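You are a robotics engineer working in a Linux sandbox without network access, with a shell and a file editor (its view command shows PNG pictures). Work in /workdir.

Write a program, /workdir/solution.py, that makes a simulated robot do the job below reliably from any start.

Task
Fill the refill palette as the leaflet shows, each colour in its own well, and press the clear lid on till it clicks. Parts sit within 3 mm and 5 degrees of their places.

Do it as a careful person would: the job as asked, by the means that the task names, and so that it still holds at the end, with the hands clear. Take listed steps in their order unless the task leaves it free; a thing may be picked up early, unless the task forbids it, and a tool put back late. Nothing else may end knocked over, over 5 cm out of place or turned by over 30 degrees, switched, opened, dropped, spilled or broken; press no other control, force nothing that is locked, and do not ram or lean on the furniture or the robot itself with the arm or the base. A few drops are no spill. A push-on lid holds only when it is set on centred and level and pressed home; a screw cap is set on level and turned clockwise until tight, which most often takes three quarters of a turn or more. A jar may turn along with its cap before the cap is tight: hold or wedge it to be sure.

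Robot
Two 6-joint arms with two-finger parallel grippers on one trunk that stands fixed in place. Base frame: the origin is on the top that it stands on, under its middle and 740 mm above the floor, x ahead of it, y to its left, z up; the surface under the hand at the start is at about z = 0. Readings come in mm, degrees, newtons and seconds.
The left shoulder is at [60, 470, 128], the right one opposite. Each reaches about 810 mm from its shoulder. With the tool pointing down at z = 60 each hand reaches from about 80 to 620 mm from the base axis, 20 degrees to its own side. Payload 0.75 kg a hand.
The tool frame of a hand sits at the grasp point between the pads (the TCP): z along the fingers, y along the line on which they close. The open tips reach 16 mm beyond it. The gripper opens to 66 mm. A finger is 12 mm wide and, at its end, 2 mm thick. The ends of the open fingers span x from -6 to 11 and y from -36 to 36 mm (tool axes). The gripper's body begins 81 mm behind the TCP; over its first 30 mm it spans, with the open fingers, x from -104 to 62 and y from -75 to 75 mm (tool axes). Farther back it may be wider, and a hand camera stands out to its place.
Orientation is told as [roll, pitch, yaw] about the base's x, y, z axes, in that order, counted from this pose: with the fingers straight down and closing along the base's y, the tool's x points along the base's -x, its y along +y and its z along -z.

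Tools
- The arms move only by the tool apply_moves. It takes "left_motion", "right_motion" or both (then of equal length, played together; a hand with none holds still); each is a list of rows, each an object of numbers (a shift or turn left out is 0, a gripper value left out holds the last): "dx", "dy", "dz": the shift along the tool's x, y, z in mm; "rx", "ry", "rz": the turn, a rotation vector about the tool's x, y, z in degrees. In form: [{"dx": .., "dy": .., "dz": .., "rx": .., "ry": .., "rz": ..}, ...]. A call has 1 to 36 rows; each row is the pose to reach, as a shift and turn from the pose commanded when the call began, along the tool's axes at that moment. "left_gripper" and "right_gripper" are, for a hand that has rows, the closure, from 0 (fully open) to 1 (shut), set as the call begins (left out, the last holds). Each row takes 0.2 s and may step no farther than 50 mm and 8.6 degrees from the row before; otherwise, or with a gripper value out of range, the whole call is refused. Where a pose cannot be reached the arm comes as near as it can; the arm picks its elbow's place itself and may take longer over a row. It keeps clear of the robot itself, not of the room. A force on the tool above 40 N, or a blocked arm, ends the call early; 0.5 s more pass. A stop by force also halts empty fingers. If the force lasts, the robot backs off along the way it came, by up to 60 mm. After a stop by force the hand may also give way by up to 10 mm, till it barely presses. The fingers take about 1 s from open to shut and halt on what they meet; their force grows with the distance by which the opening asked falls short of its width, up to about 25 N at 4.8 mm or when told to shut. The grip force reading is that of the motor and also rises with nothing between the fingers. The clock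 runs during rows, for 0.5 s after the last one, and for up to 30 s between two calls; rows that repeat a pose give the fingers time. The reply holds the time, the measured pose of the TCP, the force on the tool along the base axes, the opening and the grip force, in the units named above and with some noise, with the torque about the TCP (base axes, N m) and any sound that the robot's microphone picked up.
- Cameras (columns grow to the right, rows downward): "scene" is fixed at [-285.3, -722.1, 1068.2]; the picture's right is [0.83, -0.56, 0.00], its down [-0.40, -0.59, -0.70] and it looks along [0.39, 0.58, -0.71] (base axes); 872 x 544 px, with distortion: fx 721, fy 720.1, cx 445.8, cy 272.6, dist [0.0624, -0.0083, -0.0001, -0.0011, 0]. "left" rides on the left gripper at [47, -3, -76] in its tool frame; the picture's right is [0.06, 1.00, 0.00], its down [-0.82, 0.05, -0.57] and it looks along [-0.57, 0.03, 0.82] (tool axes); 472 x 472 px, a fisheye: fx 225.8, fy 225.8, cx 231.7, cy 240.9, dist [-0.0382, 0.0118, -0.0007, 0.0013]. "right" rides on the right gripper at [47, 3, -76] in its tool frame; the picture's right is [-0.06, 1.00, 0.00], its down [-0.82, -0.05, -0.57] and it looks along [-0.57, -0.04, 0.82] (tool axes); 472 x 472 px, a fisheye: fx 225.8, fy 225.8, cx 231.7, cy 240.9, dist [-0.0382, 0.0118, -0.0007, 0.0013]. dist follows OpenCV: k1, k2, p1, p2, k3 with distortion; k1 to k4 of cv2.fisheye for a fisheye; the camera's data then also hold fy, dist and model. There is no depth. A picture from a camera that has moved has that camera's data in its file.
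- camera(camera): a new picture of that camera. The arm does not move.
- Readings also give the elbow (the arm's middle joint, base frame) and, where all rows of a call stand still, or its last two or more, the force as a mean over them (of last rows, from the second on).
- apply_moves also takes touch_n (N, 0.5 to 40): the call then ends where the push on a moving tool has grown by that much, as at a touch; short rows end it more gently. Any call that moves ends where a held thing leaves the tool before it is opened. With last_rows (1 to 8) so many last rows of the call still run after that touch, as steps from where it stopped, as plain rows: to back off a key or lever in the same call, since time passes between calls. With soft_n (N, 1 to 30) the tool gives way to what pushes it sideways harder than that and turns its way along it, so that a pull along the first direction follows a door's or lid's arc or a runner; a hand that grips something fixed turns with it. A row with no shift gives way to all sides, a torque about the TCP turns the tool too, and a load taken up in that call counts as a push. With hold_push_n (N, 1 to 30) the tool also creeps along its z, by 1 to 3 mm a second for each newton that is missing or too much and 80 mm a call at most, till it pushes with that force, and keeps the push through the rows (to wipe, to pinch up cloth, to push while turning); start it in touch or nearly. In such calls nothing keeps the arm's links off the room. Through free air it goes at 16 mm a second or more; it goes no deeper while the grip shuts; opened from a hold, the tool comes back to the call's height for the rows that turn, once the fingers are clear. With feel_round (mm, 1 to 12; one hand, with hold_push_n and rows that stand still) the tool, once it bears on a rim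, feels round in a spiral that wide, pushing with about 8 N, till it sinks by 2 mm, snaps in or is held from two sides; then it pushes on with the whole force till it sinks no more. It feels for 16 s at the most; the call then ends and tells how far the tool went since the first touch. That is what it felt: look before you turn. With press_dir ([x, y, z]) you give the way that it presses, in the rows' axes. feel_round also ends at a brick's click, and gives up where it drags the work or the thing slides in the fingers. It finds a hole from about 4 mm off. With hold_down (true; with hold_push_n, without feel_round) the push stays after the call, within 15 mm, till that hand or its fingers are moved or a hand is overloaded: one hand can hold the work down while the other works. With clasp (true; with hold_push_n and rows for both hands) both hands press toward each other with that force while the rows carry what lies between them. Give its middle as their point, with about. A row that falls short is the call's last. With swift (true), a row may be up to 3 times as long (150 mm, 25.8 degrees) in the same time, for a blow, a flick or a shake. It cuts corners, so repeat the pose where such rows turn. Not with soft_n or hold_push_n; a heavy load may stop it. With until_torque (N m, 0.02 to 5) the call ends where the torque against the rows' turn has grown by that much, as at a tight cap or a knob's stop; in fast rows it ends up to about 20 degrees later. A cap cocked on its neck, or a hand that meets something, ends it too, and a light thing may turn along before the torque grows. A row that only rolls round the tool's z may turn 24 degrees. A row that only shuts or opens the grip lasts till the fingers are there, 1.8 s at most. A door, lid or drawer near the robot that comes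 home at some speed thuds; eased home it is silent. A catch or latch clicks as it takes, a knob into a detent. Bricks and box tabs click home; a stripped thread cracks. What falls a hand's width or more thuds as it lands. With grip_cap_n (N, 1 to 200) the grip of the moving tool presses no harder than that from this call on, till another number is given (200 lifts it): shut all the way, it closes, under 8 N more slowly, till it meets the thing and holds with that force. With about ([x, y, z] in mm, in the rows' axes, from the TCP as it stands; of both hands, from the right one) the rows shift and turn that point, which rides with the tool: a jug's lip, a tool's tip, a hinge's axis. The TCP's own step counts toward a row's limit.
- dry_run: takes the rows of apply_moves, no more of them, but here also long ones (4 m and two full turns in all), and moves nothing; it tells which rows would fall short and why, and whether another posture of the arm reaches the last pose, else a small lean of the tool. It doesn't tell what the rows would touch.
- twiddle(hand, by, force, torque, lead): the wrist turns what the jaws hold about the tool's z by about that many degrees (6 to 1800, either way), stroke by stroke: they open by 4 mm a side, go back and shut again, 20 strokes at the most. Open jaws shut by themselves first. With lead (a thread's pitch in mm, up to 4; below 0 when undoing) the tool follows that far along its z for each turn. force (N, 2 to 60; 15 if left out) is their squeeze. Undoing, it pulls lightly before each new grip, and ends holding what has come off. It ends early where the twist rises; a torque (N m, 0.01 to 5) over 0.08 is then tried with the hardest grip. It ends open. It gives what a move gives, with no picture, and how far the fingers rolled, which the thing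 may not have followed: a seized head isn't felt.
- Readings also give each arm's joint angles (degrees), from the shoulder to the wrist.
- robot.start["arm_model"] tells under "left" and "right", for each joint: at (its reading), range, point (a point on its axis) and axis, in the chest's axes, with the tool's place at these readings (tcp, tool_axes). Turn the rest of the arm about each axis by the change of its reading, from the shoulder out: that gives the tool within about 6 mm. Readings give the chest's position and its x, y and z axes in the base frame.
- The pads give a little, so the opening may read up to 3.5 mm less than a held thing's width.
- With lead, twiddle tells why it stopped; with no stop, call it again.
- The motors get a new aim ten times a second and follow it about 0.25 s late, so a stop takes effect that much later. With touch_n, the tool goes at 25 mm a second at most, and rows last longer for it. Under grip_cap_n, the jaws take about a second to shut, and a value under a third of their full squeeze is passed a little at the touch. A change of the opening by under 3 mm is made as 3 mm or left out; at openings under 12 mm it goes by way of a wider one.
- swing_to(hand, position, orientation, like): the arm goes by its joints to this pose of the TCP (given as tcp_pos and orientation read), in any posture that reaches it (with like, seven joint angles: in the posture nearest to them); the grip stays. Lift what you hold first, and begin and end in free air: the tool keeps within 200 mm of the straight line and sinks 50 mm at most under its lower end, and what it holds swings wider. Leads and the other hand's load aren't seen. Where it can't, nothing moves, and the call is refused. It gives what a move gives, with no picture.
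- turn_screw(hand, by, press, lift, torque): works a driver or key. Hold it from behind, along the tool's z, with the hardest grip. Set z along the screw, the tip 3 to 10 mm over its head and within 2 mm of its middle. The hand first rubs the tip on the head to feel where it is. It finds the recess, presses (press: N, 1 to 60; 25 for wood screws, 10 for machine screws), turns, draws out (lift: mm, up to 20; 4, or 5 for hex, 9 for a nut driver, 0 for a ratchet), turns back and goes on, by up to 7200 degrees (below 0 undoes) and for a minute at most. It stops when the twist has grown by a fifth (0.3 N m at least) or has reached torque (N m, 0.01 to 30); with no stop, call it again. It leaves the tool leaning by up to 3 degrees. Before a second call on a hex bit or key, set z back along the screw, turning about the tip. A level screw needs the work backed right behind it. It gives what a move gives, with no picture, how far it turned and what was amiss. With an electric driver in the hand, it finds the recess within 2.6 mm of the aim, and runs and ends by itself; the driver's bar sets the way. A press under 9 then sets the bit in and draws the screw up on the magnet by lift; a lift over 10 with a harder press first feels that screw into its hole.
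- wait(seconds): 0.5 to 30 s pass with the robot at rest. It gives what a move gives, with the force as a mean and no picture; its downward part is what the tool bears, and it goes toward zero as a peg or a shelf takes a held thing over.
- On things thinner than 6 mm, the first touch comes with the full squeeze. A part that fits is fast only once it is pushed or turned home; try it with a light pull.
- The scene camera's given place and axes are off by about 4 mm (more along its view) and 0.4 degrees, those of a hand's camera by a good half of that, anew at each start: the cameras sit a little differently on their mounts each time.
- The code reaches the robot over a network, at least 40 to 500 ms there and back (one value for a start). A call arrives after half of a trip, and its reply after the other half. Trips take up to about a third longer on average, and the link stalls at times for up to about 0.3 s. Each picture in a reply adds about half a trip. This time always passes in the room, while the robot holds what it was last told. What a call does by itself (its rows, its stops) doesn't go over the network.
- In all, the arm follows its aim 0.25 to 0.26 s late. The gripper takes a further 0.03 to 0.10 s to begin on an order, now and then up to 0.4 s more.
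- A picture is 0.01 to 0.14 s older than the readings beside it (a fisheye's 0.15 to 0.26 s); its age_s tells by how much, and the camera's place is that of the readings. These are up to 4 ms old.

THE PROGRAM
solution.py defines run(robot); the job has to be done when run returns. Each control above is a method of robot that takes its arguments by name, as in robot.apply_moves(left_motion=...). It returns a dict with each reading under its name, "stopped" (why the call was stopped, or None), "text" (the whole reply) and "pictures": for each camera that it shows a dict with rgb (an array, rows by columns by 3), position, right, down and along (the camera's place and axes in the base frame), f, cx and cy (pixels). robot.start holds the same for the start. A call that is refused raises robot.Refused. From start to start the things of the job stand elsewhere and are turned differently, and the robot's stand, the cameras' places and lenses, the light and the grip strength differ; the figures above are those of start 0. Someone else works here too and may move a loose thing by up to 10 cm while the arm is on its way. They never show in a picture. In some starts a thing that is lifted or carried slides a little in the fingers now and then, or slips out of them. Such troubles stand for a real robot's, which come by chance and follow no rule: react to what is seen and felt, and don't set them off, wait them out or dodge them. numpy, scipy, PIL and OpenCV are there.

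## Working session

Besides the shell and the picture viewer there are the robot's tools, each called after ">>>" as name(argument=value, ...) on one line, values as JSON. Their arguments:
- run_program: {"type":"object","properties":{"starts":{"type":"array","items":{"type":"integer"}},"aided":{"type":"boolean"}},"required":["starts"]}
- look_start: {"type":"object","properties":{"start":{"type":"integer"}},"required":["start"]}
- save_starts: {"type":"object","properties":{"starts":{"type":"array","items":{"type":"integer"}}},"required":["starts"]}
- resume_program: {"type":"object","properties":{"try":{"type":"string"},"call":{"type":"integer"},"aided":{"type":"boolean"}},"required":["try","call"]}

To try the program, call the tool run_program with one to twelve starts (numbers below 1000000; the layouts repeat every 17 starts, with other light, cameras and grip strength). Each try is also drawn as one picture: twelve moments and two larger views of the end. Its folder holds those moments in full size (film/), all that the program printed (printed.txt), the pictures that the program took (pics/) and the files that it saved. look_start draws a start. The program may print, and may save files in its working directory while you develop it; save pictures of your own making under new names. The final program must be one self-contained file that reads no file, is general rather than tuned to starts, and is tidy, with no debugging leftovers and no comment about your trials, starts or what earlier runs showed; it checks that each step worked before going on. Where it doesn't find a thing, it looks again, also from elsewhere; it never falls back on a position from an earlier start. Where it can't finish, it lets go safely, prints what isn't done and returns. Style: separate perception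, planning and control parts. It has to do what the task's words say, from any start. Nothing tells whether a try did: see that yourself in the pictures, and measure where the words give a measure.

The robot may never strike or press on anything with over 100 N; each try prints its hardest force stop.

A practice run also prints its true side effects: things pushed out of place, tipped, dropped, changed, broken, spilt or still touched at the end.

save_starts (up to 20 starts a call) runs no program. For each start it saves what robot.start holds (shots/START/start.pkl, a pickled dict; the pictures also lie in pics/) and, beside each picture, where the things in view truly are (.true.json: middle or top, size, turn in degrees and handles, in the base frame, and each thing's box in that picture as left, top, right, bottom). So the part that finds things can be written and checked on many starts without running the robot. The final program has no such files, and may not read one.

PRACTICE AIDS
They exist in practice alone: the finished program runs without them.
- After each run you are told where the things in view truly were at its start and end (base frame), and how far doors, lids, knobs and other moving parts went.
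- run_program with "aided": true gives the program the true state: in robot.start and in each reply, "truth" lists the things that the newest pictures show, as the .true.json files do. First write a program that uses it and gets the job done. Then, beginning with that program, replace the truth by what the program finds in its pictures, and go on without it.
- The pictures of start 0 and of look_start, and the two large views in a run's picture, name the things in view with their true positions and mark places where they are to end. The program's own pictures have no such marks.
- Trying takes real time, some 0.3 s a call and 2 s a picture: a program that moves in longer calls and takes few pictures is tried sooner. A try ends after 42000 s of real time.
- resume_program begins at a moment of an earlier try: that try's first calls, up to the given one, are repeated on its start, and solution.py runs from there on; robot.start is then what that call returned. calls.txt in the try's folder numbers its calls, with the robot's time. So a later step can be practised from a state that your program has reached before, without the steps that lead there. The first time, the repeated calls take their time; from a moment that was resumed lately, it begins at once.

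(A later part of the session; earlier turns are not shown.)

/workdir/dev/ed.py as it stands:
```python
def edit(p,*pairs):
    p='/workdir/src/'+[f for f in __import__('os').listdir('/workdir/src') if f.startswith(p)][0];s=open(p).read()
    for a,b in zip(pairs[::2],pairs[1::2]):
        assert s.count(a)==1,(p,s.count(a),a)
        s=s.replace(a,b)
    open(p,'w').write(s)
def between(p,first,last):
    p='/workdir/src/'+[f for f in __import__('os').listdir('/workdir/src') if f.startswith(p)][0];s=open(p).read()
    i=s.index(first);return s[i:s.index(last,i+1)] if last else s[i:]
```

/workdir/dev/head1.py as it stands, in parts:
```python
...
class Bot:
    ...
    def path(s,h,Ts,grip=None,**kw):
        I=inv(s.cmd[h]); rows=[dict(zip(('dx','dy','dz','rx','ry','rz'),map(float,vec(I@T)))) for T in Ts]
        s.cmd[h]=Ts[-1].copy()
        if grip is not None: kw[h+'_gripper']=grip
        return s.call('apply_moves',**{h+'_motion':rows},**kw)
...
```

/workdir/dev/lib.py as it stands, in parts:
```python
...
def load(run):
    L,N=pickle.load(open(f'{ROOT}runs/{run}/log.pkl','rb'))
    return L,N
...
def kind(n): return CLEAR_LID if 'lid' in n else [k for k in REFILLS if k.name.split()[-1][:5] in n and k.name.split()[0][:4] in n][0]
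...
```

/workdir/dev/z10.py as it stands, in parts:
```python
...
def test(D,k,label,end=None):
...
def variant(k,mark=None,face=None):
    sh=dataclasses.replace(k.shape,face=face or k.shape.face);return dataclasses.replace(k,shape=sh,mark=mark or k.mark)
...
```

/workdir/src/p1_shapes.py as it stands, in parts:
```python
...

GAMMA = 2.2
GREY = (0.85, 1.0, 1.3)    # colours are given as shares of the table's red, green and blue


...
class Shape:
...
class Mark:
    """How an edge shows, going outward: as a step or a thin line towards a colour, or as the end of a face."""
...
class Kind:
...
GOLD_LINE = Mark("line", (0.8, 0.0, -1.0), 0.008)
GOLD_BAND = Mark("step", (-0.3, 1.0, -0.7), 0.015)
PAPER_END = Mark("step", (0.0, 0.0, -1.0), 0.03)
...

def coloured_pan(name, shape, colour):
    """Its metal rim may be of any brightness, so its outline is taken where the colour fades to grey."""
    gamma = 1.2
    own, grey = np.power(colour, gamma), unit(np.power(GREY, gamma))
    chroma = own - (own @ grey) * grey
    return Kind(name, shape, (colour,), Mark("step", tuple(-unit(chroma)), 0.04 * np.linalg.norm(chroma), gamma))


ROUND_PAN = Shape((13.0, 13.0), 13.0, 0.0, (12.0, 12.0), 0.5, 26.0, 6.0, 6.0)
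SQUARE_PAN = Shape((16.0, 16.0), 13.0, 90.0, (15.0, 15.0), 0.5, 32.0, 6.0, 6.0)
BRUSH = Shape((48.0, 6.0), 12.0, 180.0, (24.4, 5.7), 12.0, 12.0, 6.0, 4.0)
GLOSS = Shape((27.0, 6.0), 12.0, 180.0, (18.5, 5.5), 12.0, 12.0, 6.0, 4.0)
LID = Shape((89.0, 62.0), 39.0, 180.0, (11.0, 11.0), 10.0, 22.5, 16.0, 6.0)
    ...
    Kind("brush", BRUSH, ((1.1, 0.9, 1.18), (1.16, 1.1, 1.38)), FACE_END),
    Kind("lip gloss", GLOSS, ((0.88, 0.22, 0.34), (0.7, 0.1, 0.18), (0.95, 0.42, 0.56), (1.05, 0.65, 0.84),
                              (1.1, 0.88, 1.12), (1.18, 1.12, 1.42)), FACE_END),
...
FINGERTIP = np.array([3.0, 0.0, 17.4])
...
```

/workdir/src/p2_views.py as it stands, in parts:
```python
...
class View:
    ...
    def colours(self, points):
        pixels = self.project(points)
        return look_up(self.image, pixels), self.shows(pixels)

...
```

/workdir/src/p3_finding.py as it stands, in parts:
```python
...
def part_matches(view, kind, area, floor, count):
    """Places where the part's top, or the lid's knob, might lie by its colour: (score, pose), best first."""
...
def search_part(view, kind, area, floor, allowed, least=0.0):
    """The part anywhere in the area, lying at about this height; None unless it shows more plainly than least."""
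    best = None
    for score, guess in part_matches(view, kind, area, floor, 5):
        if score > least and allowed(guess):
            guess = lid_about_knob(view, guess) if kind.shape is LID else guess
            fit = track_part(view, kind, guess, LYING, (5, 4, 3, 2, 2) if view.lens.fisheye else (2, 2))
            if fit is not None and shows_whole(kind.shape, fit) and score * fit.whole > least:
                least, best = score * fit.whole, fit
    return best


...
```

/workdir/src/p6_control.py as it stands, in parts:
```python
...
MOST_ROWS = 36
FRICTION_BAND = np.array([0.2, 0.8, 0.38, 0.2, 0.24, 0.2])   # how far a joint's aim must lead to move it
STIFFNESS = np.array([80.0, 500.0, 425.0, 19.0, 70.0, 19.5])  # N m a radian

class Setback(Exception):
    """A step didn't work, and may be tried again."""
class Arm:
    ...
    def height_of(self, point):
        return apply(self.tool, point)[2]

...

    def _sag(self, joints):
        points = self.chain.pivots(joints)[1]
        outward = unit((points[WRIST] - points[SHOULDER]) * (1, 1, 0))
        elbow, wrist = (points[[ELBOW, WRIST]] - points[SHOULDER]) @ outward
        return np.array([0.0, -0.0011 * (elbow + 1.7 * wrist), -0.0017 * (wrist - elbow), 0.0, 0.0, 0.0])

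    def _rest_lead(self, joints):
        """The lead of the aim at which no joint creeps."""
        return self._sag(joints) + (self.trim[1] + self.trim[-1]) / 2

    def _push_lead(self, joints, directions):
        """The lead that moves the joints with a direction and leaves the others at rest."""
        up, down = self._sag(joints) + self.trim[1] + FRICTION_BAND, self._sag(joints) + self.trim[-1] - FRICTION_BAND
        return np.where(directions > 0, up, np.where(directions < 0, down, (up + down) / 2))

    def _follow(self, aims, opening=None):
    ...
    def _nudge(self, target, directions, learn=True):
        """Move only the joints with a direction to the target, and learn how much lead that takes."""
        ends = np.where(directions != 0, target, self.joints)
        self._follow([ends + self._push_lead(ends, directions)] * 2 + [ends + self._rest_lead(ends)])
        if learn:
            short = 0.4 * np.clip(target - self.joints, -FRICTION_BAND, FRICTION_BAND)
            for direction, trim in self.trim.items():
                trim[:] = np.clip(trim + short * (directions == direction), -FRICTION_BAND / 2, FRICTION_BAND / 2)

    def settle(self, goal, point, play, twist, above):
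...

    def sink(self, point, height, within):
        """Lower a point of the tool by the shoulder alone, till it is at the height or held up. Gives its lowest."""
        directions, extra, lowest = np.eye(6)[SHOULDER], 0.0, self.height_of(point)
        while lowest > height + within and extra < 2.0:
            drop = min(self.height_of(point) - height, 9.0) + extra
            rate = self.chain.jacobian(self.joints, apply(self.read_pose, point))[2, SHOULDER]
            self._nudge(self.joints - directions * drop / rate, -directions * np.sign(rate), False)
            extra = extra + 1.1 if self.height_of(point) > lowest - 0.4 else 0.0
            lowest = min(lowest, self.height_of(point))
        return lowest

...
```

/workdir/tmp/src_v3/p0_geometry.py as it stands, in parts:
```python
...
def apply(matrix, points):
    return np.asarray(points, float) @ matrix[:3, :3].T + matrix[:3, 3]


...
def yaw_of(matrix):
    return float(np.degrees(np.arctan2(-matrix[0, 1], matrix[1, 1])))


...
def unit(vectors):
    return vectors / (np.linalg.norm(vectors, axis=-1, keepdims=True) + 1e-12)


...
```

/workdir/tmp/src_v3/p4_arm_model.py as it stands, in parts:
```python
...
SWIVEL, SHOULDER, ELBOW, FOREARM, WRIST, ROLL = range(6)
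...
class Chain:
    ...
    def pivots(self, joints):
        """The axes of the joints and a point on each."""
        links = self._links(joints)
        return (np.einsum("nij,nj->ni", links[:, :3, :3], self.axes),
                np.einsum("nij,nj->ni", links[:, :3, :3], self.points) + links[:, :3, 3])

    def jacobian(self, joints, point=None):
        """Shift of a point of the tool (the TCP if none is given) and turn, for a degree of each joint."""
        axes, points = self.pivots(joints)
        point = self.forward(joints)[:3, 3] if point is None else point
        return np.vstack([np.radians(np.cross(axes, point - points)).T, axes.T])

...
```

```bash
cd /workdir; cat src/p7*
```

```text
# ======================================================================================
# The job
# ======================================================================================

WORK_AREA = ((20.0, 440.0), (-400.0, 480.0))
LEAFLET_AREA = ((330.0, 560.0), (-150.0, 260.0))
SHARED_AREA = ((80.0, 400.0), (-130.0, 130.0))
ATTEMPTS = 7
PLAIN, VERY_PLAIN = 0.23, 0.36     # how well a refill's colour and outline must show together
HOVER_HEIGHT = 16.0        # of the fingertips over their place on the part
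SIGHT_HEIGHT = 27.0        # of a carried part over its seat
NUDGES = ((0.0, 0.0), (0.0, 0.0), (0.7, 0.7), (-0.7, -0.7), (0.7, -0.7), (-0.7, 0.7))
PRESS_FORCES = (6.0, 12.0, 17.0, 22.0, 27.0, 32.0, 37.0)


class Unfinished(Exception):
    """Something can't be done, however often it is tried."""


class Worker:
    """Both arms, one at work while the other is parked, and the search for the things."""

    def __init__(self, robot):
        self.robot = robot
        self.scene = Scene()
        self.arm, self.idle_arm = Arm(robot, "right"), Arm(robot, "left")
        self.load = None

    def move(self, goal, opening=None):
        step = 42.0 if self.load is None else 30.0
        self.arm.travel(*route(self.arm, self.scene, goal, self.load), step=step, opening=opening)

    def park(self):
        if not is_near(self.arm.tool, parked(self.arm), 30.0, 10.0):
            self.move(parked(self.arm))

    def use(self, arm):
        if arm is not self.arm:
            self.park()
            self.arm, self.idle_arm = arm, self.arm

    def overview(self):
        self.park()
        picture = self.robot.camera(camera="scene")["pictures"]["scene"]
        return View(picture, told_place(picture), [])

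    def views_from(self, poses_for):
        """Pictures from these poses of the arm at work and then, unless it holds something, of the other."""
        for arm in (self.arm, self.idle_arm) if self.load is None else (self.arm,):
            for tool in poses_for(arm, self.scene):
                self.use(arm)
                self.move(tool)
                yield arm.look()

    def survey(self):
        """Note roughly where everything lies."""
        scene, view = self.scene, self.overview()
        palette = search_palette(view, WORK_AREA, scene.contents(), ON_TABLE)
        scene.palette = None if palette is None else levelled(palette.pose, 0.0)
        self.study_leaflet(view)
        lid = search_part(view, CLEAR_LID, WORK_AREA, LID_REST, lambda guess: not scene.behind_leaflet(guess))
        scene.lid.pose = None if lid is None else levelled(at_height(view, LID, lid.pose, LID_REST), LID_REST)
        for part in scene.refills:
            matches = part_matches(view, part.kind, WORK_AREA, TRAY_FLOOR / 2, 6)
            part.pose = next((guess for score, guess in matches
                              if score > 0.3 and scene.in_the_open(guess) and not scene.taken(guess, part)), None)

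    def study_leaflet(self, view):
        """Give each refill its well, if the view shows which that is."""
        leaflet = search_leaflet(view, LEAFLET_AREA)
        if leaflet is not None:
            self.scene.leaflet = leaflet.pose
            wells = dict(zip(read_leaflet(view, leaflet.pose) or (), WELLS))
            for part in self.scene.refills:
                part.well = wells.get(part.kind)

    def wanted(self):
        """The refills that the leaflet shows, in the order of their wells."""
        return [part for well in WELLS for part in self.scene.refills if part.well is well]

    def read_leaflet(self):
        for _ in range(2):
            views = self.views_from(reading_views)
            while not self.wanted() and (view := next(views, None)) is not None:
                self.study_leaflet(view)
        if not self.wanted():
            raise Unfinished("the leaflet can't be read")

    def find_palette(self):
        for view in self.views_from(lookouts):
            fit = search_palette(view, about(view.eye, 260.0), self.scene.contents(), ANYHOW)
            if fit is not None:
                self.scene.palette = levelled(fit.pose, 0.0)
                return
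        raise Unfinished("the palette can't be found")

    def calibrate(self, arm):
        """Learn where this arm's camera and fingers truly are, by looking at the palette."""
        scene, camera_found = self.scene, False
        for _ in range(3):
            if scene.palette is None:
                self.find_palette()
            self.use(arm)
            anchor = scene.palette
            for tool in palette_views(arm, scene):
                self.move(tool, FULL_OPENING)
                camera_found = camera_found or arm.find_camera()
                fit = search_palette(arm.look(), about(scene.palette[:3, 3], 230.0), scene.contents(), ANYHOW)
                if fit is not None:
                    scene.palette = arm.calibration.add(arm.joints, fit, anchor)
            if len(arm.calibration.sightings) >= 3:
                return
            scene.palette = None
        raise Unfinished(f"the {arm.hand} hand's camera doesn't show the palette well")

    def sight_palette(self, view, but=None):
        fit = follow_palette(view, self.scene.palette, self.scene.contents(but))
        if fit is not None:
            self.scene.palette = fit.pose
        return fit is not None

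    def spot(self, view, part, area):
        """The part's pose in the area, in the open or else on top of something; None if it doesn't show."""
        scene = self.scene
        if part is scene.lid:
            fit = search_part(view, part.kind, area, LID_REST, lambda guess: not scene.behind_leaflet(guess))
            return None if fit is None else levelled(fit.pose, fit.pose[2, 3])
        places = ((TRAY_FLOOR, scene.in_the_open, PLAIN), (PALETTE_HEIGHT - 3.0, scene.on_palette, VERY_PLAIN),
                  (LID_REST + LID_DEPTH, lambda guess: scene.on_lid(guess) and not scene.at_knob(guess), PLAIN))
        for floor, allowed, least in places:
            fit = search_part(view, part.kind, area, floor, allowed, least)
            if fit is not None:
                floor = 0.0 if stands_on_wood(view, part.kind.shape, fit.pose) else floor
                return levelled(at_height(view, part.kind.shape, fit.pose, floor), floor)
        return None

    def spot_neighbours(self, view, part):
        for other in self.scene.refills:
            if other is not part and other.seat is None:
                area = about(part.pose[:3, 3], 85.0)
                fit = search_part(view, other.kind, area, TRAY_FLOOR, self.scene.in_the_open, VERY_PLAIN)
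                if fit is not None:
                    other.pose = levelled(at_height(view, other.kind.shape, fit.pose, TRAY_FLOOR), TRAY_FLOOR)

    def hints(self, part):
        """Places where the part may lie: where it was last seen, then where a search from elsewhere finds it."""
        if part.pose is not None:
            yield part.pose
            self.move(lookout_over(self.arm, self.scene, self.arm.tool[:3, 3], yaw_of(self.arm.tool)))
            view = self.arm.look()
            yield self.spot(view, part, about(view.eye, 220.0))
        for view in self.views_from(lookouts):
            yield self.spot(view, part, about(view.eye, 220.0))
        for score, guess in part_matches(self.overview(), part.kind, WORK_AREA, TRAY_FLOOR, 3):
            yield guess if score > 0.2 else None

    def locate(self, part):
        """Bring a hand's camera straight over the part. Gives the place from which it was seen."""
        for hint in self.hints(part):
            for _ in range(3):
                part.pose = hint
                plan = None if hint is None else plan_taking((self.arm, self.idle_arm), self.scene, part)
                if plan is None:
                    break
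                arm, held, placed = plan
                self.use(arm)
                self.move(look_pose(placed @ invert(held)), part.kind.shape.grip_width + 2 * APPROACH_GAP)
                view = arm.look()
                hint = self.spot(view, part, about(placed[:3, 3], 140.0))
                if hint is not None and is_near(hint, placed, 22.0, 360.0):
                    part.pose = hint
                    self.spot_neighbours(view, part)
                    return view.eye
        part.pose = None
        raise Unfinished(f"the {part.kind.name} can't be found within reach")


class Job(Worker):
    """Taking the parts and putting them in place."""

    def holding(self):
        return -4.0 < self.arm.opening - self.load.part.kind.shape.grip_width < 1.5

    def pick_up(self, part):
        first_eye, arm, shape = self.locate(part), self.arm, part.kind.shape
        plan = plan_taking((arm,), self.scene, part)
        if plan is None:
            raise Setback("it lies out of this arm's reach")
        _, held, placed = plan
        self.move(raised(placed @ invert(held), HOVER_HEIGHT))
        view = arm.look()
        fit = track_part(view, part.kind, placed, LYING, (9, 6, 4, 2, 2))
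        if fit is None:
            raise Setback("it no longer lies where it was seen")
        part.pose = resting_pose(view, shape, fit.pose, first_eye, placed, self.scene.in_the_open(placed))
        grasp = part.pose @ invert(held)
        arm.travel(raised(grasp, 4.0))
        arm.settle(grasp, FINGERTIP, 1.2, 2.0, 4.0)
        depth = apply(grasp, FINGERTIP)[2]
        if arm.sink(FINGERTIP, depth, 0.8) > depth + 2.5:
            part.blocked += (yaw_of(grasp),)
            raise Setback("the fingers don't get down beside it")
        self.load = Load(part, pose(apply(invert(arm.tool), part.pose[:3, 3]) * (1, 0, 1), held[:3, :3]), part.pose)
        arm.grip(0.0)
        if not self.holding() or not self.sight_load(arm.look(), arm.height_of(self.load.base)):
            raise Setback("the fingers didn't close on it")
        arm.travel(raised(arm.tool, CARRY_HEIGHT))

    def sight_load(self, view, height=None):
        """Measure how the part sits in the fingers, which centre it and square it up unless they hold it by a knob."""
        load, tool, shape = self.load, self.arm.tool, self.load.part.kind.shape
        expected = tool @ load.held
        fit = track_held(view, load.part.kind, expected)
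        if fit is None:
            return False
        seen = nearest_alike(fit.pose, expected, shape)
        seen = at_height(view, shape, seen, height_after_slide(view, shape, seen, expected) if height is None else height)
        twist = yaw_of(invert(expected) @ seen) if shape is LID else 0.0
        load.held = pose(apply(invert(tool), seen[:3, 3]) * (1, 0, 1), load.held[:3, :3] @ turn((0.0, 0.0, twist)))
        return True

    def sight_both(self, height=None):
        """Measure the carried part, at this height if that is known, and the palette below it in one picture."""
        if not self.holding():
            raise Setback("it slipped out of the fingers")
        view, shape = self.arm.look(), self.load.part.kind.shape
        self.sight_load(view, height)
        if shape is not LID:
            view = view.without(apply(self.arm.tool @ self.load.held, outline(shape)))
        if not self.sight_palette(view):
            self.find_palette()

    def line_up(self, nudge):
        """Come to rest with the part just over its well. Gives its pose when seated; None if out of reach."""
        arm, load, shape = self.arm, self.load, self.load.part.kind.shape
        twist = min(5.0, 22.0 / shape.half[0]) if shape.period else 5.0
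        seat = last_goal = None
        for _ in range(9):
            target = None if seat is None else self.scene.palette @ pose((*nudge, 0.0)) @ seat
            if target is None or not is_near(arm.tool @ load.held, target, 6.0, 6.0):
                seat, last_goal = plan_placing(arm, self.scene, load.part, load.held), None
                if seat is None:
                    return None
                self.move(raised(self.scene.palette @ seat @ invert(load.held), SIGHT_HEIGHT))
            else:
                goal = target @ invert(load.held)
                if arm.tool[2, 3] > goal[2, 3] + shape.seat_depth + 9.0:
                    arm.travel(raised(goal, shape.seat_depth + 6.0))
                arm.settle(raised(goal, shape.seat_depth - 0.3), load.base, 0.5, twist, 6.0)
                if shape is LID or (last_goal is not None and is_near(goal, last_goal, 1.5, 3 * twist)):
                    return target
                last_goal = goal
            self.sight_both()
        raise Setback("it can't be lined up with its place")

    def lower_refill(self, target):
        """Whether the refill went into its well. If it stands on the rim, that tells how deep it hangs."""
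        arm, base = self.arm, self.load.base
        rim = target[2, 3] + self.load.part.kind.shape.seat_depth
        lowest = arm.sink(base, rim - 3.5, 1.3)
        if lowest < rim - 1.7:
            arm.sink(base, target[2, 3] - 0.5, 1.0)
            return True
        self.sight_both(rim + arm.height_of(base) - lowest)
        return False

    def press_lid(self, target):
        """Whether the lid went over the palette's rim and is fast."""
        arm, seat = self.arm, target[2, 3]
        arm.clicked = False
        if arm.sink(self.load.base, seat + 1.0, 1.5) < seat + LID.seat_depth - 1.0 or arm.clicked:
            arm.press(PRESS_FORCES)
            if arm.clicked or self.lid_holds():
                self.scene.lid.seat = well_pose(LID_WELL)
        return self.scene.lid.seat is not None

    def lid_holds(self):
        """Lift the lid a little. If the palette comes with it, it is fast, and is set down again."""
        arm, scene, pressed = self.arm, self.scene, self.arm.tool
        arm.travel(raised(pressed, 14.0))
        view, carried = arm.look(), arm.tool @ invert(pressed) @ scene.palette
        fit = best_palette(track_palette(view, guess, scene.contents(), LYING) for guess in (scene.palette, carried))
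        if fit is None or fit.pose[2, 3] < carried[2, 3] / 2:
            return False
        arm.sink(self.load.base, apply(pressed, self.load.base)[2], 0.8)
        return True

    def release(self):
        load, arm = self.load, self.arm
        load.part.pose = arm.tool @ load.held
        load.part.pose = levelled(load.part.pose, load.part.pose[2, 3])
        arm.grip(load.part.kind.shape.grip_width + 2 * RELEASE_GAP)
        self.load = None
        arm.travel(raised(arm.tool, HOVER_HEIGHT + 4.0))

    def set_down(self, spot):
        tool = spot @ invert(self.load.held)
        self.move(raised(tool, 9.0))
        self.arm.sink(self.load.base, spot[2, 3] - 1.0, 0.8)
        self.release()

    def hand_over(self):
        """Set the load down where the other arm can take it."""
        arm = self.arm
        for x in (190.0, 320.0):
            self.move(lookout_over(arm, self.scene, (x, 0.0), 0.0))
            spot = plan_handover(arm, self.idle_arm, self.scene, self.load, bare_table(arm.look(), SHARED_AREA))
            if spot is not None:
                self.set_down(spot)
                return
        raise Setback("its place is out of reach and there is no room to hand it over")

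    def check_seated(self, part):
        """Look at a refill that was just let go from two sides, to see that it lies flat in its well."""
        arm, shape, sights = self.arm, part.kind.shape, []
        for tool in (None, view_from_above(arm, self.scene, part)):
            if tool is not None:
                self.move(tool)
            view = arm.look()
            fit = track_part(view, part.kind, part.pose, LYING) if self.sight_palette(view, part.well) else None
            if fit is None:
                raise Setback("it doesn't show in its well")
            sights.append((apply(invert(self.scene.palette), view.eye), invert(self.scene.palette) @ fit.pose))
        seen = crossing(sights, shape)
        seat = nearest_alike(well_pose(part.well), seen, shape)
        if not is_near(levelled(seen, 0.0), seat, 2.8, 4.5) or seen[2, 3] > seat[2, 3] + shape.seat_depth / 2 + 0.5:
            raise Setback("it doesn't lie flat in its well")
        part.seat = levelled(seen, seat[2, 3])

    def put_in_place(self, part):
        """One attempt. Gives whether the part is in place, as it isn't when it had to be handed over."""
        self.pick_up(part)
        for nudge in NUDGES:
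            target = self.line_up(nudge)
            if target is None:
                self.hand_over()
                return False
            if self.press_lid(target) if part is self.scene.lid else self.lower_refill(target):
                self.release()
                if part is not self.scene.lid:
                    self.check_seated(part)
                return True
        raise Setback("it doesn't go in")

    def recover(self):
        """Get the hand clear, with whatever it still holds put back."""
        self.arm.take_up()
        if self.load is not None and self.load.part.seat is None and self.holding():
            self.set_down(self.load.origin)
        elif self.load is not None:
            self.release()

    def retry(self, what, step):
        """Repeat a step till it gives anything but False."""
        reason = None
        self.arm.caution = self.idle_arm.caution = 0.0
        for _ in range(ATTEMPTS):
            try:
                if reason is not None:
                    self.recover()
                    reason = None
                if step() is not False:
                    return
            except (Setback, self.robot.Refused) as setback:
                reason = setback
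                print(f"Setback with {what}: {reason}.")
        raise Unfinished(f"{what} took too many attempts")

    def check_all(self):
        """Forget the seats of refills that no longer show in them."""
        missing = [part for part in self.wanted() if part.seat is not None]
        for tool in palette_views(self.arm, self.scene):
            self.move(tool)
            view = self.arm.look()
            if self.sight_palette(view):
                missing = [part for part in missing if not shows_at(view, part.kind, self.scene.palette @ part.seat)]
            if not missing:
                break
        for part in missing:
            part.pose, part.seat = self.scene.palette @ part.seat, None

    def clear_away(self):
        self.recover()
        self.park()

    def prepare(self):
        self.idle_arm.take_up()
        self.arm.take_up()
        self.use(self.idle_arm)
        self.survey()
        for arm in (self.idle_arm, self.arm):
            if len(arm.calibration.sightings) < 3:
                self.calibrate(arm)
        self.read_leaflet()
        if self.scene.lid.pose is None:
            self.locate(self.scene.lid)

    def fill(self):
        """Put in all the refills that can be put in. Gives what stood in the way of the others."""
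        troubles = {}
        for _ in range(3):
            for part in self.wanted():
                if part.seat is None and part not in troubles:
                    try:
                        self.retry(f"the {part.kind.name}", lambda: self.put_in_place(part))
                    except Unfinished as trouble:
                        troubles[part] = str(trouble)
                        self.retry("letting go", self.recover)
            self.retry("the check of the wells", self.check_all)
            if all(part.seat is not None or part in troubles for part in self.wanted()):
                break
        return [troubles.get(part, f"the {part.kind.name} doesn't stay in its well")
                for part in self.wanted() if part.seat is None]

    def finish(self):
        """One attempt at the lid, once the wells are seen to be filled."""
        if self.scene.lid.seat is not None:
            return True
        troubles = self.fill()
        if troubles:
            raise Unfinished("; ".join(troubles) + "; so the lid is left off")
        return self.put_in_place(self.scene.lid)

    def do(self):
        self.retry("the first look round", self.prepare)
        self.retry("the lid", self.finish)


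def run(robot):
    job = Job(robot)
    try:
        job.do()
        print("The palette is filled and its lid is on.")
    except Unfinished as trouble:
        print(f"Not done: {trouble}.")
    try:
        job.retry("clearing the hands away", job.clear_away)
    except Unfinished as trouble:
        print(f"Not done: {trouble}.")
```

```bash
cd /workdir; cat dev/z10.py; echo ------; cat dev/z5.py; echo -----; cat dev/ed.py; cat dev/build.sh; cat dev/sm.py; ls runs | tail -30
```

```text
import sys;sys.path.insert(0,'/workdir/dev')
from lib import *
import lib,dataclasses
def mk(s):
    v=View.__new__(View);v.lens=Lens.__new__(Lens);v.lens.__dict__.update(s['lens']);v.image=s['image'].astype(np.float32);v.free=s['free'];v.place=s['place'];v.eye=v.place[:3,3];v.brightest=s['brightest'];return v
def test(D,k,label,end=None):
    R={'rest':[],'seat':[],'held':[]};Z=[];miss=0;sup=[]
    old=lib.GOLD_BAND
    if end: lib.GOLD_BAND=end
    for d in D:
        vs=[mk(s) for s in d['views']]
        if d['what']=='held':
            f=track_part(vs[0],k,d['guess'][0],IN_HAND,(6,4,2,2))
            if f is None or not shows_whole(k.shape,f): miss+=1;continue
            if d['tilt']>1: continue
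            p=invert(d['P'][0])@at_height(vs[0],k.shape,f.pose,d['true'][2]-6+d['P'][0][2,3]);R['held'].append([*(p[:2,3]-d['true'][:2]),f.pose[2,3]-d['P'][0][2,3]-d['true'][2]+6,wrap(yaw_of(f.pose)-yaw_of(d['guess'][0]),180)]);continue
        fs=[track_part(v,k,g,LYING) for v,g in zip(vs,d['guess'])]
        if not all(fs) or not all(shows_whole(k.shape,f) for f in fs): miss+=1;continue
        X=crossing([(apply(invert(P),v.eye),invert(P)@f.pose) for P,v,f in zip(d['P'],vs,fs)],k.shape)
        R[d['what']].append([X[2,3]-d['z']]+[(invert(P)@f.pose)[2,3]-d['z'] for P,f in zip(d['P'],fs)]);sup+=[f.support for f in fs]
    lib.GOLD_BAND=old
    print(label,'miss',miss,'sup %.2f'%np.mean(sup),' '.join('%s %s~%s max %.1f'%(w,np.mean(r,0).round(1),np.std(r,0).round(1),np.abs(np.array(r)[:,0]).max()) for w,r in R.items()))
def variant(k,mark=None,face=None):
    sh=dataclasses.replace(k.shape,face=face or k.shape.face);return dataclasses.replace(k,shape=sh,mark=mark or k.mark)
if __name__=='__main__':
    D=pickle.load(open('tmp/gloss.pkl','rb'));k=kind('lip gloss');test(D,k,'now')
    ch=coloured_pan('x',GLOSS,k.colours[0]).mark;print(ch)
    for w in (5.7,5.9,6.1): test(D,variant(k,ch,(18.5,w)),'chroma %.1f'%w)
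    for l in (18.2,18.8): test(D,variant(k,ch,(l,5.9)),'chroma l %.1f'%l)
    test(D,variant(k,ch,(18.5,5.9)),'chroma ends too',ch)
    test(D,variant(k,ch,(18.5,5.9)),'green ends',Mark('step',(-0.3,1.0,-0.7),0.015,1.2))
------
"""Leads of the shoulder in the three-row nudges: lead given (about the modelled sag), what was left, and how far it moved."""
import sys;sys.path.insert(0,'/workdir/dev')
from lib import *
from tr import arms
def nudges(run):
    L,N=load(run);A=arms(L,N);aim={};out=[];tags={}
    for i,t,d in N:
        if t in('sink','settle','press'):
            for j in range(i-d['calls']+1,i+1): tags[j]=t
    for i,(name,kw,rep) in enumerate(L):
        if name=='swing_to':
            h=kw['hand'];A[h]._read(rep);aim[h]=pose(kw['position'],Rotation.from_euler('xyz',kw['orientation'],degrees=True).as_matrix()@TOOL_DOWN)
        if name!='apply_moves': continue
        h='left' if 'left_motion' in kw else 'right';a=A[h];rows=[aim[h]@from_vector([r[k] for k in ROW_KEYS]) for r in kw[h+'_motion']];aim[h]=rows[-1]
        q0=a.joints;a._read(rep);q1=a.joints
        if len(rows)==3 and tags.get(i) in('sink','settle'):
            push=a.chain.inverse(rows[0],q1);rest=a.chain.inverse(rows[2],q1)
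            out.append(dict(i=i,h=h,tag=tags[i],q0=q0,q1=q1,push=push,rest=rest,sag=a._sag(q1),z=a.tool[2,3],F=rep[h+'_force'],rate=a.chain.jacobian(q1)[2,1]))
    return out
if __name__=='__main__':
    lo,hi=int(sys.argv[2]),int(sys.argv[3])
    for o in nudges(sys.argv[1]):
        d=o['push'][1]-o['rest'][1]
        if lo<=o['i']<=hi and abs(d)>.2: print(o['i'],o['h'][0],o['tag'],'z %.0f'%o['z'],'q %.0f %.0f'%tuple(o['q1'][1:3]),'dir %+d'%np.sign(d),'moved %.2f'%(o['q1']-o['q0'])[1],'lead left %.2f'%(o['push']-o['q1']-o['sag'])[1],'half band %.2f'%d,'rest %.2f'%(o['rest']-o['q1']-o['sag'])[1],'rate %.1f'%o['rate'])
-----
def edit(p,*pairs):
    p='/workdir/src/'+[f for f in __import__('os').listdir('/workdir/src') if f.startswith(p)][0];s=open(p).read()
    for a,b in zip(pairs[::2],pairs[1::2]):
        assert s.count(a)==1,(p,s.count(a),a)
        s=s.replace(a,b)
    open(p,'w').write(s)
def between(p,first,last):
    p='/workdir/src/'+[f for f in __import__('os').listdir('/workdir/src') if f.startswith(p)][0];s=open(p).read()
    i=s.index(first);return s[i:s.index(last,i+1)] if last else s[i:]
#!/bin/bash
# build.sh [extra files...]: practice build; build.sh final: the plain program
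cd /workdir
if [ "$1" = final ]; then python3 - <<'P'
import glob
open('solution.py','w').write('\n\n\n'.join(open(f).read().strip('\n') for f in sorted(glob.glob('src/p*.py')))+'\n')
P
else for f in src/p*.py "$@" dev/wrap.py; do cat $f; echo; echo; done > solution.py; fi
python3 -c "import ast;ast.parse(open('solution.py').read())"; wc -l solution.py
"""sm.py run [from to] [-v]: the notes of a practice run."""
import sys;sys.path.insert(0,'/workdir/dev')
from lib import *
def P(T): return 'None' if T is None else '(%.1f %.1f %.1f y%.1f t%.1f)'%(*T[:3,3],yaw_of(T),tilt_of(T))
def F(f): return 'None' if f is None else P(f['pose'])+' n%d s%.2f'%(f['count'],f['support'])
def line(L,i,tag,d):
    t=L[i][2].get('time_s',0)
    if tag=='track_part': s=d['part']+' '+P(d['guess'])+' -> '+F(d['fit'])
    elif tag=='search_part': s=d['part']+' floor %.0f '%d['floor']+F(d['fit'])
    elif tag=='follow_palette': s=F(d['fit'])
    elif tag in('crossing','resting_pose'): s=P(d['pose'])
    elif tag=='look': s=d['hand']+' '+P(d['tool'])+' op %.1f'%d['opening']
    elif tag=='sink': s='left %.1f at %s calls %d'%(d['left'],d['at'],d['calls'])
    elif tag=='settle': s='calls %d'%d['calls']
    elif tag=='press': s='click %s %s calls %d'%(d['click'],P(d['tool']),d['calls'])
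    elif tag=='calibrate': s='%s off %s lift %.1f n %d pal %s'%(d['hand'],d['off'],d['lift'],d['n'],P(d['pal']))
    elif tag=='survey': s='pal %s lid %s read %d missing %s'%(P(d['pal']),P(d['lid']),d['read'],[k for k,v in d['hints'].items() if v is None])
    elif tag=='pick_up': s='%s %s held %s op %.1f calls %d'%(d['part'],d['hand'],P(d['held']),d['opening'],d['calls'])
    elif tag=='line_up': s='%s held %s calls %d'%(P(d['target']),P(d['held']),d['calls'])
    elif tag=='check_seated': s='off %s yaw %.1f'%((d['seat'][:3,3]-d['well'][:3,3]),wrap(yaw_of(d['seat']),90))
    else: s=str({k:(P(v) if isinstance(v,np.ndarray) and v.shape==(4,4) else v) for k,v in d.items()})
    return '%4d %5.0f %s %s'%(i,t,tag,s)
if __name__=='__main__':
    a=[x for x in sys.argv[1:] if x[0]!='-'];L,N=load(a[0]);lo,hi=(int(a[1]),int(a[2])) if len(a)>2 else (0,1e9)
    quiet=() if '-v' in sys.argv else ('track_part','search_part','look','follow_palette','resting_pose','find_camera')+(('settle','sink','line_up','crossing','pick_up') if '-q' in sys.argv else ())
    for i,tag,d in N:
        if lo<=i<=hi and tag not in quiet: print(line(L,i,tag,d))
016_start14
016_start3
016_start6
016_start7
016_start9
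017_start6
018_start6
019_start16
020_start10
020_start12
020_start15
020_start16
020_start2
020_start4
020_start5
020_start6
020_start8
020_start9
021_start100
021_start101
021_start102
021_start103
021_start104
021_start105
021_start106
021_start107
021_start108
021_start109
021_start110
021_start111
```

```bash
cd /workdir; cat > dev/z11.py <<'E'
from z10 import *
D=pickle.load(open('tmp/gloss.pkl','rb'));k=kind('lip gloss');test(D,k,'now')
ch=coloured_pan('x',GLOSS,k.colours[0]).mark
e=Mark('step',(-0.3,1.0,-0.7),0.015,1.2)
for l in (17.7,17.9,18.1,18.3): test(D,variant(k,ch,(l,5.9)),'chroma l %.1f'%l,e)
for l in (17.9,18.1): test(D,variant(k,None,(l,5.5)),'face l %.1f'%l,e)
D=pickle.load(open('tmp/brush.pkl','rb'));k=kind('brush');test(D,k,'brush now')
for l in (24.0,24.2,24.4,24.6): test(D,variant(k,None,(l,5.7)),'brush l %.1f'%l,e)
E
cd dev; cd ..; PYTHONPATH=dev python3 dev/z11.py
```

```text
Traceback (most recent call last):
  File "/workdir/dev/z11.py", line 1, in <module>
    from z10 import *
  File "/workdir/dev/z10.py", line 2, in <module>
    from lib import *
  File "/workdir/dev/lib.py", line 3, in <module>
    import numpy as np, cv2
ModuleNotFoundError: No module named 'cv2'
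```

```bash
cd /workdir; echo $PYTHONPATH; python3 dev/z11.py
```

```text
now miss 0 sup 0.85 rest [ 0.2 -2.6 -1.1]~[1.4 3.  2.2] max 3.1 seat [-0.1 -0.2 -3. ]~[1.7 1.9 3. ] max 3.4 held [ 0.1 -0.2  0.2 -0.2]~[0.6 0.6 1.3 0.5] max 1.4
chroma l 17.7 miss 0 sup 0.97 rest [-0.3 -0.4 -0.2]~[1.2 0.9 0.8] max 3.6 seat [-0.3  0.7  0.1]~[0.6 0.7 0.8] max 1.7 held [-0.1 -0.1  1.  -0.2]~[0.6 0.5 0.8 0.4] max 1.6
chroma l 17.9 miss 0 sup 0.96 rest [-0.2 -1.7 -1.1]~[1.2 0.9 0.9] max 3.7 seat [-0.3 -0.3 -1.3]~[0.6 0.8 0.9] max 1.6 held [-0.1 -0.1  0.3 -0.2]~[0.6 0.5 0.8 0.4] max 1.6
chroma l 18.1 miss 0 sup 0.93 rest [-0.2 -3.  -2. ]~[1.2 0.9 0.9] max 3.5 seat [-0.2 -1.2 -2.5]~[0.8 0.8 1.3] max 1.7 held [-0.1 -0.1 -0.5 -0.3]~[0.6 0.5 0.8 0.3] max 1.7
chroma l 18.3 miss 0 sup 0.90 rest [-0.2 -4.4 -2.9]~[1.2 1.  0.9] max 3.6 seat [-0.2 -2.3 -4. ]~[0.8 0.9 1.4] max 1.6 held [-0.1 -0.2 -1.3 -0.3]~[0.6 0.5 0.9 0.3] max 1.7
face l 17.9 miss 0 sup 0.87 rest [-0.2 -1.8 -0.9]~[1.2 1.2 1. ] max 4.0 seat [-0.3 -0.3 -1.9]~[0.7 0.9 1. ] max 1.6 held [-0.1 -0.2  0.3 -0.2]~[0.6 0.6 0.9 0.5] max 1.7
face l 18.1 miss 1 sup 0.85 rest [-0.2 -3.2 -1.9]~[1.2 1.3 1. ] max 4.0 seat [-0.3 -1.4 -3.2]~[0.7 0.9 1. ] max 1.6 held [-0.1 -0.2 -0.6 -0.2]~[0.6 0.6 0.9 0.6] max 1.6
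brush now miss 0 sup 0.91 rest [-0.1 -0.   0.4]~[0.7 0.8 0.8] max 1.9 seat [-0.3  0.5 -0. ]~[0.7 0.4 0.5] max 1.3 held [ 0.4 -0.   1.1 -0. ]~[0.6 0.5 0.7 0.3] max 2.0
brush l 24.0 miss 1 sup 0.87 rest [0.  3.8 2.9]~[0.8 0.9 0.7] max 2.0 seat [-0.6  3.1  4. ]~[0.5 0.3 0.4] max 1.2 held [ 0.4 -0.   2.5 -0. ]~[0.6 0.5 0.5 0.3] max 2.1
brush l 24.2 miss 1 sup 0.89 rest [0.  2.7 2.2]~[0.8 0.9 0.7] max 2.1 seat [-0.5  2.4  3. ]~[0.5 0.2 0.4] max 1.3 held [ 0.4 -0.   2.  -0. ]~[0.6 0.5 0.5 0.3] max 2.1
brush l 24.4 miss 1 sup 0.90 rest [0.  1.7 1.5]~[0.8 0.9 0.7] max 2.0 seat [-0.5  1.7  1.9]~[0.5 0.2 0.4] max 1.5 held [ 0.4 -0.   1.6 -0. ]~[0.6 0.5 0.5 0.3] max 2.1
brush l 24.6 miss 0 sup 0.91 rest [0.  0.7 0.7]~[0.8 0.9 0.7] max 2.0 seat [-0.4  1.   0.8]~[0.6 0.2 0.5] max 1.4 held [ 0.4 -0.   1.1 -0. ]~[0.6 0.5 0.5 0.3] max 2.1
```

```bash
cd /workdir; python3 - <<'E'
import sys;sys.path.insert(0,'dev')
from ed import *
edit('p1','GOLD_BAND = Mark("step", (-0.3, 1.0, -0.7), 0.015)','GOLD_BAND = Mark("step", (-0.3, 1.0, -0.7), 0.015, HUE_GAMMA)',
'GAMMA = 2.2\n','GAMMA = 2.2\nHUE_GAMMA = 1.2\n',
between('p1','def coloured_pan','ROUND_PAN = '),'''def coloured(name, shape, *colours):
    """A refill whose rim may be of any brightness, so that its outline is taken where its colour fades to grey."""
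    own, grey = np.power(colours[0], HUE_GAMMA), unit(np.power(GREY, HUE_GAMMA))
    chroma = own - (own @ grey) * grey
    return Kind(name, shape, colours, Mark("step", tuple(-unit(chroma)), 0.04 * np.linalg.norm(chroma), HUE_GAMMA))


''',
'ROUND_PAN = Shape((13.0, 13.0), 13.0, 0.0, (12.0, 12.0), 0.5, 26.0, 6.0, 6.0)','ROUND_PAN = Shape((13.0, 13.0), 13.0, 0.0, (12.0, 12.0), 0.5, 26.0, 7.0, 6.0)',
'(15.0, 15.0), 0.5, 32.0, 6.0, 6.0)','(15.0, 15.0), 0.5, 32.0, 7.0, 6.0)',
'(24.4, 5.7), 12.0, 12.0, 6.0, 4.0)','(24.7, 5.7), 12.0, 12.0, 6.5, 4.0)',
'(18.5, 5.5), 12.0, 12.0, 6.0, 4.0)','(17.75, 5.9), 12.0, 12.0, 6.5, 4.0)',
between('p1','    Kind("lip gloss"',')\nKNOB'),'''    coloured("lip gloss", GLOSS, (0.88, 0.22, 0.34), (0.7, 0.1, 0.18), (0.95, 0.42, 0.56), (1.05, 0.65, 0.84),
             (1.1, 0.88, 1.12), (1.18, 1.12, 1.42)),
''')
s=open('src/p1_shapes.py').read().replace('coloured_pan(','coloured(');open('src/p1_shapes.py','w').write(s)
edit('p3','part_matches(view, kind, area, floor, 5):','part_matches(view, kind, area, floor, 8):')
edit('p6',between('p6','    def _sag(self','    def _rest_lead'),'''    def _reaches(self, joints):
        """How far out from the shoulder the elbow and the wrist are."""
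        points = self.chain.pivots(joints)[1]
        outward = unit((points[WRIST] - points[SHOULDER]) * (1, 1, 0))
        return (points[[ELBOW, WRIST]] - points[SHOULDER]) @ outward

    def _sag(self, joints):
        elbow, wrist = self._reaches(joints)
        return np.array([0.0, -0.0011 * (elbow + 1.7 * wrist), -0.0017 * (wrist - elbow), 0.0, 0.0, 0.0])

    def _friction(self, joints):
        """How far each joint's aim must lead to move it. The shoulder's friction grows with its load."""
        return np.array([0.2, 0.35 + 0.0012 * self._reaches(joints)[1], 0.38, 0.2, 0.24, 0.2])

''',
'''        up, down = self._sag(joints) + self.trim[1] + FRICTION_BAND, self._sag(joints) + self.trim[-1] - FRICTION_BAND
        return np.where(directions > 0, up, np.where(directions < 0, down, (up + down) / 2))
''','''        up, down = self.trim[1] + self._friction(joints), self.trim[-1] - self._friction(joints)
        return self._sag(joints) + np.where(directions > 0, up, np.where(directions < 0, down, (up + down) / 2))
''',
'''            short = 0.4 * np.clip(target - self.joints, -FRICTION_BAND, FRICTION_BAND)
            for direction, trim in self.trim.items():
                trim[:] = np.clip(trim + short * (directions == direction), -FRICTION_BAND / 2, FRICTION_BAND / 2)
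''','''            band = self._friction(ends)
            short = 0.4 * np.clip(target - self.joints, -band, band)
            for direction, trim in self.trim.items():
                trim[:] = np.clip(trim + short * (directions == direction), -band / 2, band / 2)
''',
'FRICTION_BAND = np.array([0.2, 0.8, 0.38, 0.2, 0.24, 0.2])   # how far a joint\'s aim must lead to move it\n','')
E
grep -n "FRICTION_BAND\|coloured_pan" -r src dev/*.py | head; cat dev/wrap.py; python3 dev/sm.py 021_start102 | grep -n -A12 "brush" | head -60
```

```text
dev/z10.py:27:    ch=coloured_pan('x',GLOSS,k.colours[0]).mark;print(ch)
dev/z11.py:3:ch=coloured_pan('x',GLOSS,k.colours[0]).mark
dev/z6.py:11:        d=o['push']-o['rest'];o.update(run=run,held=held[o['i']],first=(o['i']-1) in lu,dir=np.sign(d)*(np.abs(d)>FRICTION_BAND/3),moved=o['q1']-o['q0'],left=o['push']-o['q1']-o['sag']);R.append(o)

# ---- practice logging (not part of the final program)
import pickle as _pickle, traceback as _tb, time as _time
_LOG=[];_NOTES=[]
import dataclasses as _dc
def _plain(x):
    if _dc.is_dataclass(x): return {f.name:_plain(getattr(x,f.name)) for f in _dc.fields(x)}
    if isinstance(x,(list,tuple)): return [_plain(y) for y in x]
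    if isinstance(x,dict): return {k:_plain(y) for k,y in x.items()}
    if isinstance(x,np.ndarray): return x.copy()
    return x if isinstance(x,(int,float,str,bool,type(None),np.generic)) else type(x).__name__
def note(kind,**kw): _NOTES.append((len(_LOG)-1,kind,_plain(kw)))
class _Spy:
    def __init__(s,r):
        s._r=r;s.start=r.start;s.Refused=r.Refused;s._rec('start',{},r.start)
    def _rec(s,name,kw,rep):
        rep=dict(rep)
        if rep.get('pictures'):
            for p in rep['pictures'].values(): p['call']=len(_LOG)
            rep['pictures']={k:{a:(cv2.imencode('.png',b)[1] if a=='rgb' else b) for a,b in p.items()} for k,p in rep['pictures'].items()}
        _LOG.append((name,kw,rep))
    def __getattr__(s,name):
        def call(**kw):
            rep=getattr(s._r,name)(**kw);s._rec(name,kw,rep);return rep
        return call
def _spy_fn(name,summary):
    f=globals()[name]
    def g(*a,**k):
        r=f(*a,**k);note(name,**summary(r,*a,**k));return r
    globals()[name]=g
def _spy_m(cls,name,summary,before=False):
    f=getattr(cls,name)
    def g(self,*a,**k):
        if before: note(name,**summary(None,self,*a,**k));return f(self,*a,**k)
        n=len(_LOG);r=f(self,*a,**k);note(name,calls=len(_LOG)-n,**summary(r,self,*a,**k));return r
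    setattr(cls,name,g)
_spy_fn('track_part',lambda r,v,k,g,*a:dict(part=k.name,guess=g,fit=r))
_spy_fn('search_part',lambda r,v,k,area,floor,*a:dict(part=k.name,area=area,floor=floor,fit=r))
_spy_fn('follow_palette',lambda r,v,last,c,*a:dict(last=last,fit=r,seated=[(s.name,p) for s,p in c[1]]))
_spy_fn('crossing',lambda r,s,sh:dict(pose=r))
_spy_fn('resting_pose',lambda r,v,sh,seen,e,first,*a:dict(pose=r,first=first,seen=seen))
_spy_m(Arm,'look',lambda r,s:dict(hand=s.hand,place=r.place,mount=s.mount,opening=s.opening,tool=s.tool))
_spy_m(Arm,'sink',lambda r,s,p,h,w:dict(left=r-h,height=h,at=apply(s.tool,p)))
_spy_m(Arm,'settle',lambda r,s,*a:dict())
_spy_m(Arm,'press',lambda r,s,*a:dict(click=s.clicked,tool=s.tool))
_spy_m(Arm,'find_camera',lambda r,s:dict(ok=r))
_spy_m(Job,'calibrate',lambda r,s,a:dict(hand=a.hand,off=a.calibration.offsets,lift=a.calibration.lift,n=len(a.calibration.sightings),pal=s.scene.palette))
_spy_m(Job,'survey',lambda r,s:dict(pal=s.scene.palette,lid=s.scene.lid.pose,leaflet=s.scene.leaflet,hints={p.kind.name:p.pose for p in s.scene.refills},read=len(s.wanted())))
_spy_m(Job,'put_in_place',lambda r,s,p:dict(part=p.kind.name),True)
_spy_m(Job,'pick_up',lambda r,s,p:dict(part=p.kind.name,hand=s.arm.hand,held=s.load.held,opening=s.arm.opening))
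_spy_m(Job,'line_up',lambda r,s,n:dict(target=r,held=s.load.held))
_spy_m(Job,'check_seated',lambda r,s,p:dict(seat=p.seat,well=well_pose(p.well)))
_spy_m(Job,'recover',lambda r,s:dict(),True)
_spy_m(Job,'hand_over',lambda r,s:dict(),True)
_run=run
def run(robot):
    t=_time.time()
    try: _run(_Spy(robot))
    except Exception: print(_tb.format_exc()[-1500:])
    finally:
        _pickle.dump((_LOG,_NOTES),open('log.pkl','wb'))
        print('calls',len(_LOG),'pics',sum(l[0]=='camera' for l in _LOG),'real',int(_time.time()-t),'cpu',int(_time.process_time()))
def truth(rep,name):
    for t in rep['truth']:
        if name in t['name']: return t
104: 298     0 put_in_place {'part': 'brush'}
105- 302     0 crossing (97.3 -106.9 -1.0 y38.0 t0.1)
106- 306   452 settle calls 3
107- 307   453 sink left -4.0 at [  96.5  -107.14    1.99] calls 1
108: 310   456 pick_up brush left held (1.6 -0.0 19.4 y-0.0 t0.0) op 10.9 calls 12
109- 315   471 settle calls 1
110- 316     0 settle calls 0
111- 316     0 line_up (267.4 -43.7 9.9 y173.7 t0.1) held (1.7 0.0 19.2 y-0.0 t0.0) calls 6
112- 319   475 sink left 2.0 at [267.28 -43.45  12.51] calls 3
113- 326   482 settle calls 3
114- 332   488 settle calls 5
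115- 332   488 line_up (267.0 -43.1 10.4 y173.6 t0.1) held (2.5 0.0 17.7 y-0.0 t0.0) calls 12
116- 335   492 sink left 3.2 at [267.53 -44.07  14.11] calls 3
117- 342   499 settle calls 3
118- 354   512 settle calls 11
119- 354   512 line_up (268.4 -43.1 10.0 y173.7 t0.1) held (2.8 0.0 17.3 y-0.0 t0.0) calls 18
120- 358   517 sink left 3.9 at [269.01 -44.64  14.45] calls 4
--
135: 400   569 put_in_place {'part': 'brush'}
136- 404     0 crossing (96.2 -104.9 0.6 y38.8 t0.1)
137- 406   576 settle calls 1
138- 408   578 sink left -0.1 at [  95.64 -104.92    6.09] calls 2
139: 411   582 pick_up brush left held (1.5 -0.0 23.3 y-0.0 t0.0) op 10.9 calls 11
140- 418   598 settle calls 1
141- 419     0 settle calls 0
142- 419     0 line_up (267.4 -43.3 10.3 y173.7 t0.1) held (1.5 0.0 22.9 y-0.0 t0.0) calls 8
143- 420   600 sink left 1.0 at [266.96 -43.48  11.8 ] calls 1
144- 422   602 sink left -0.8 at [266.83 -43.33   9.  ] calls 2
145- 427     0 crossing (-30.7 -43.6 10.1 y179.9 t0.1)
146- 427     0 check_seated off [0.27 0.39 0.  ] yaw -0.1
147- 427     0 put_in_place {'part': 'lip gloss'}
148- 449     0 crossing (217.2 -263.1 4.2 y-83.8 t0.1)
149- 450   660 settle calls 0
150- 451   661 sink left -0.4 at [ 218.3  -263.84    9.69] calls 1
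151- 454   664 pick_up lip gloss right held (3.4 -0.0 23.0 y-0.0 t0.0) op 10.9 calls 27
```

```bash
cd /workdir; python3 - <<'E'
import sys;sys.path.insert(0,'dev')
from ed import *
edit('p6',between('p6','    def sink(self','    def press'),'''    def rock(self, point, rise):
        """Raise or lower a point of the tool by the shoulder alone, so that the other joints stay as they are."""
        rate = self.chain.jacobian(self.joints, apply(self.read_pose, point))[2, SHOULDER]
        change = np.eye(6)[SHOULDER] * rise / rate
        self._nudge(self.joints + change, np.sign(change), False)

    def sink(self, point, height, within):
        """Lower a point of the tool till it is at the height or held up. Gives its lowest."""
        extra, lowest = 0.0, self.height_of(point)
        while lowest > height + within and extra < 2.0:
            self.rock(point, -min(self.height_of(point) - height, 9.0) - extra)
            extra = extra + 1.1 if self.height_of(point) > lowest - 0.4 else 0.0
            lowest = min(lowest, self.height_of(point))
        return lowest

''')
edit('p7','''        if arm.sink(FINGERTIP, depth, 0.8) > depth + 2.5:
            part.blocked += (yaw_of(grasp),)
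            raise Setback("the fingers don't get down beside it")
''','''        lowest = arm.sink(FINGERTIP, depth, 0.8)
        if lowest > depth + 2.5:
            part.blocked += (yaw_of(grasp),)
            raise Setback("the fingers don't get down beside it")
        if lowest < depth - 1.5:
            arm.rock(FINGERTIP, depth - lowest)
''',
'''which centre it and square it up unless they hold it by a knob."""''','''which centre it; of the longest parts, the twist too."""''',
'if shape is LID else 0.0\n        load.held','if shape in (LID, BRUSH) else 0.0\n        load.held')
E
dev/build.sh
```

```text
1954 solution.py
```

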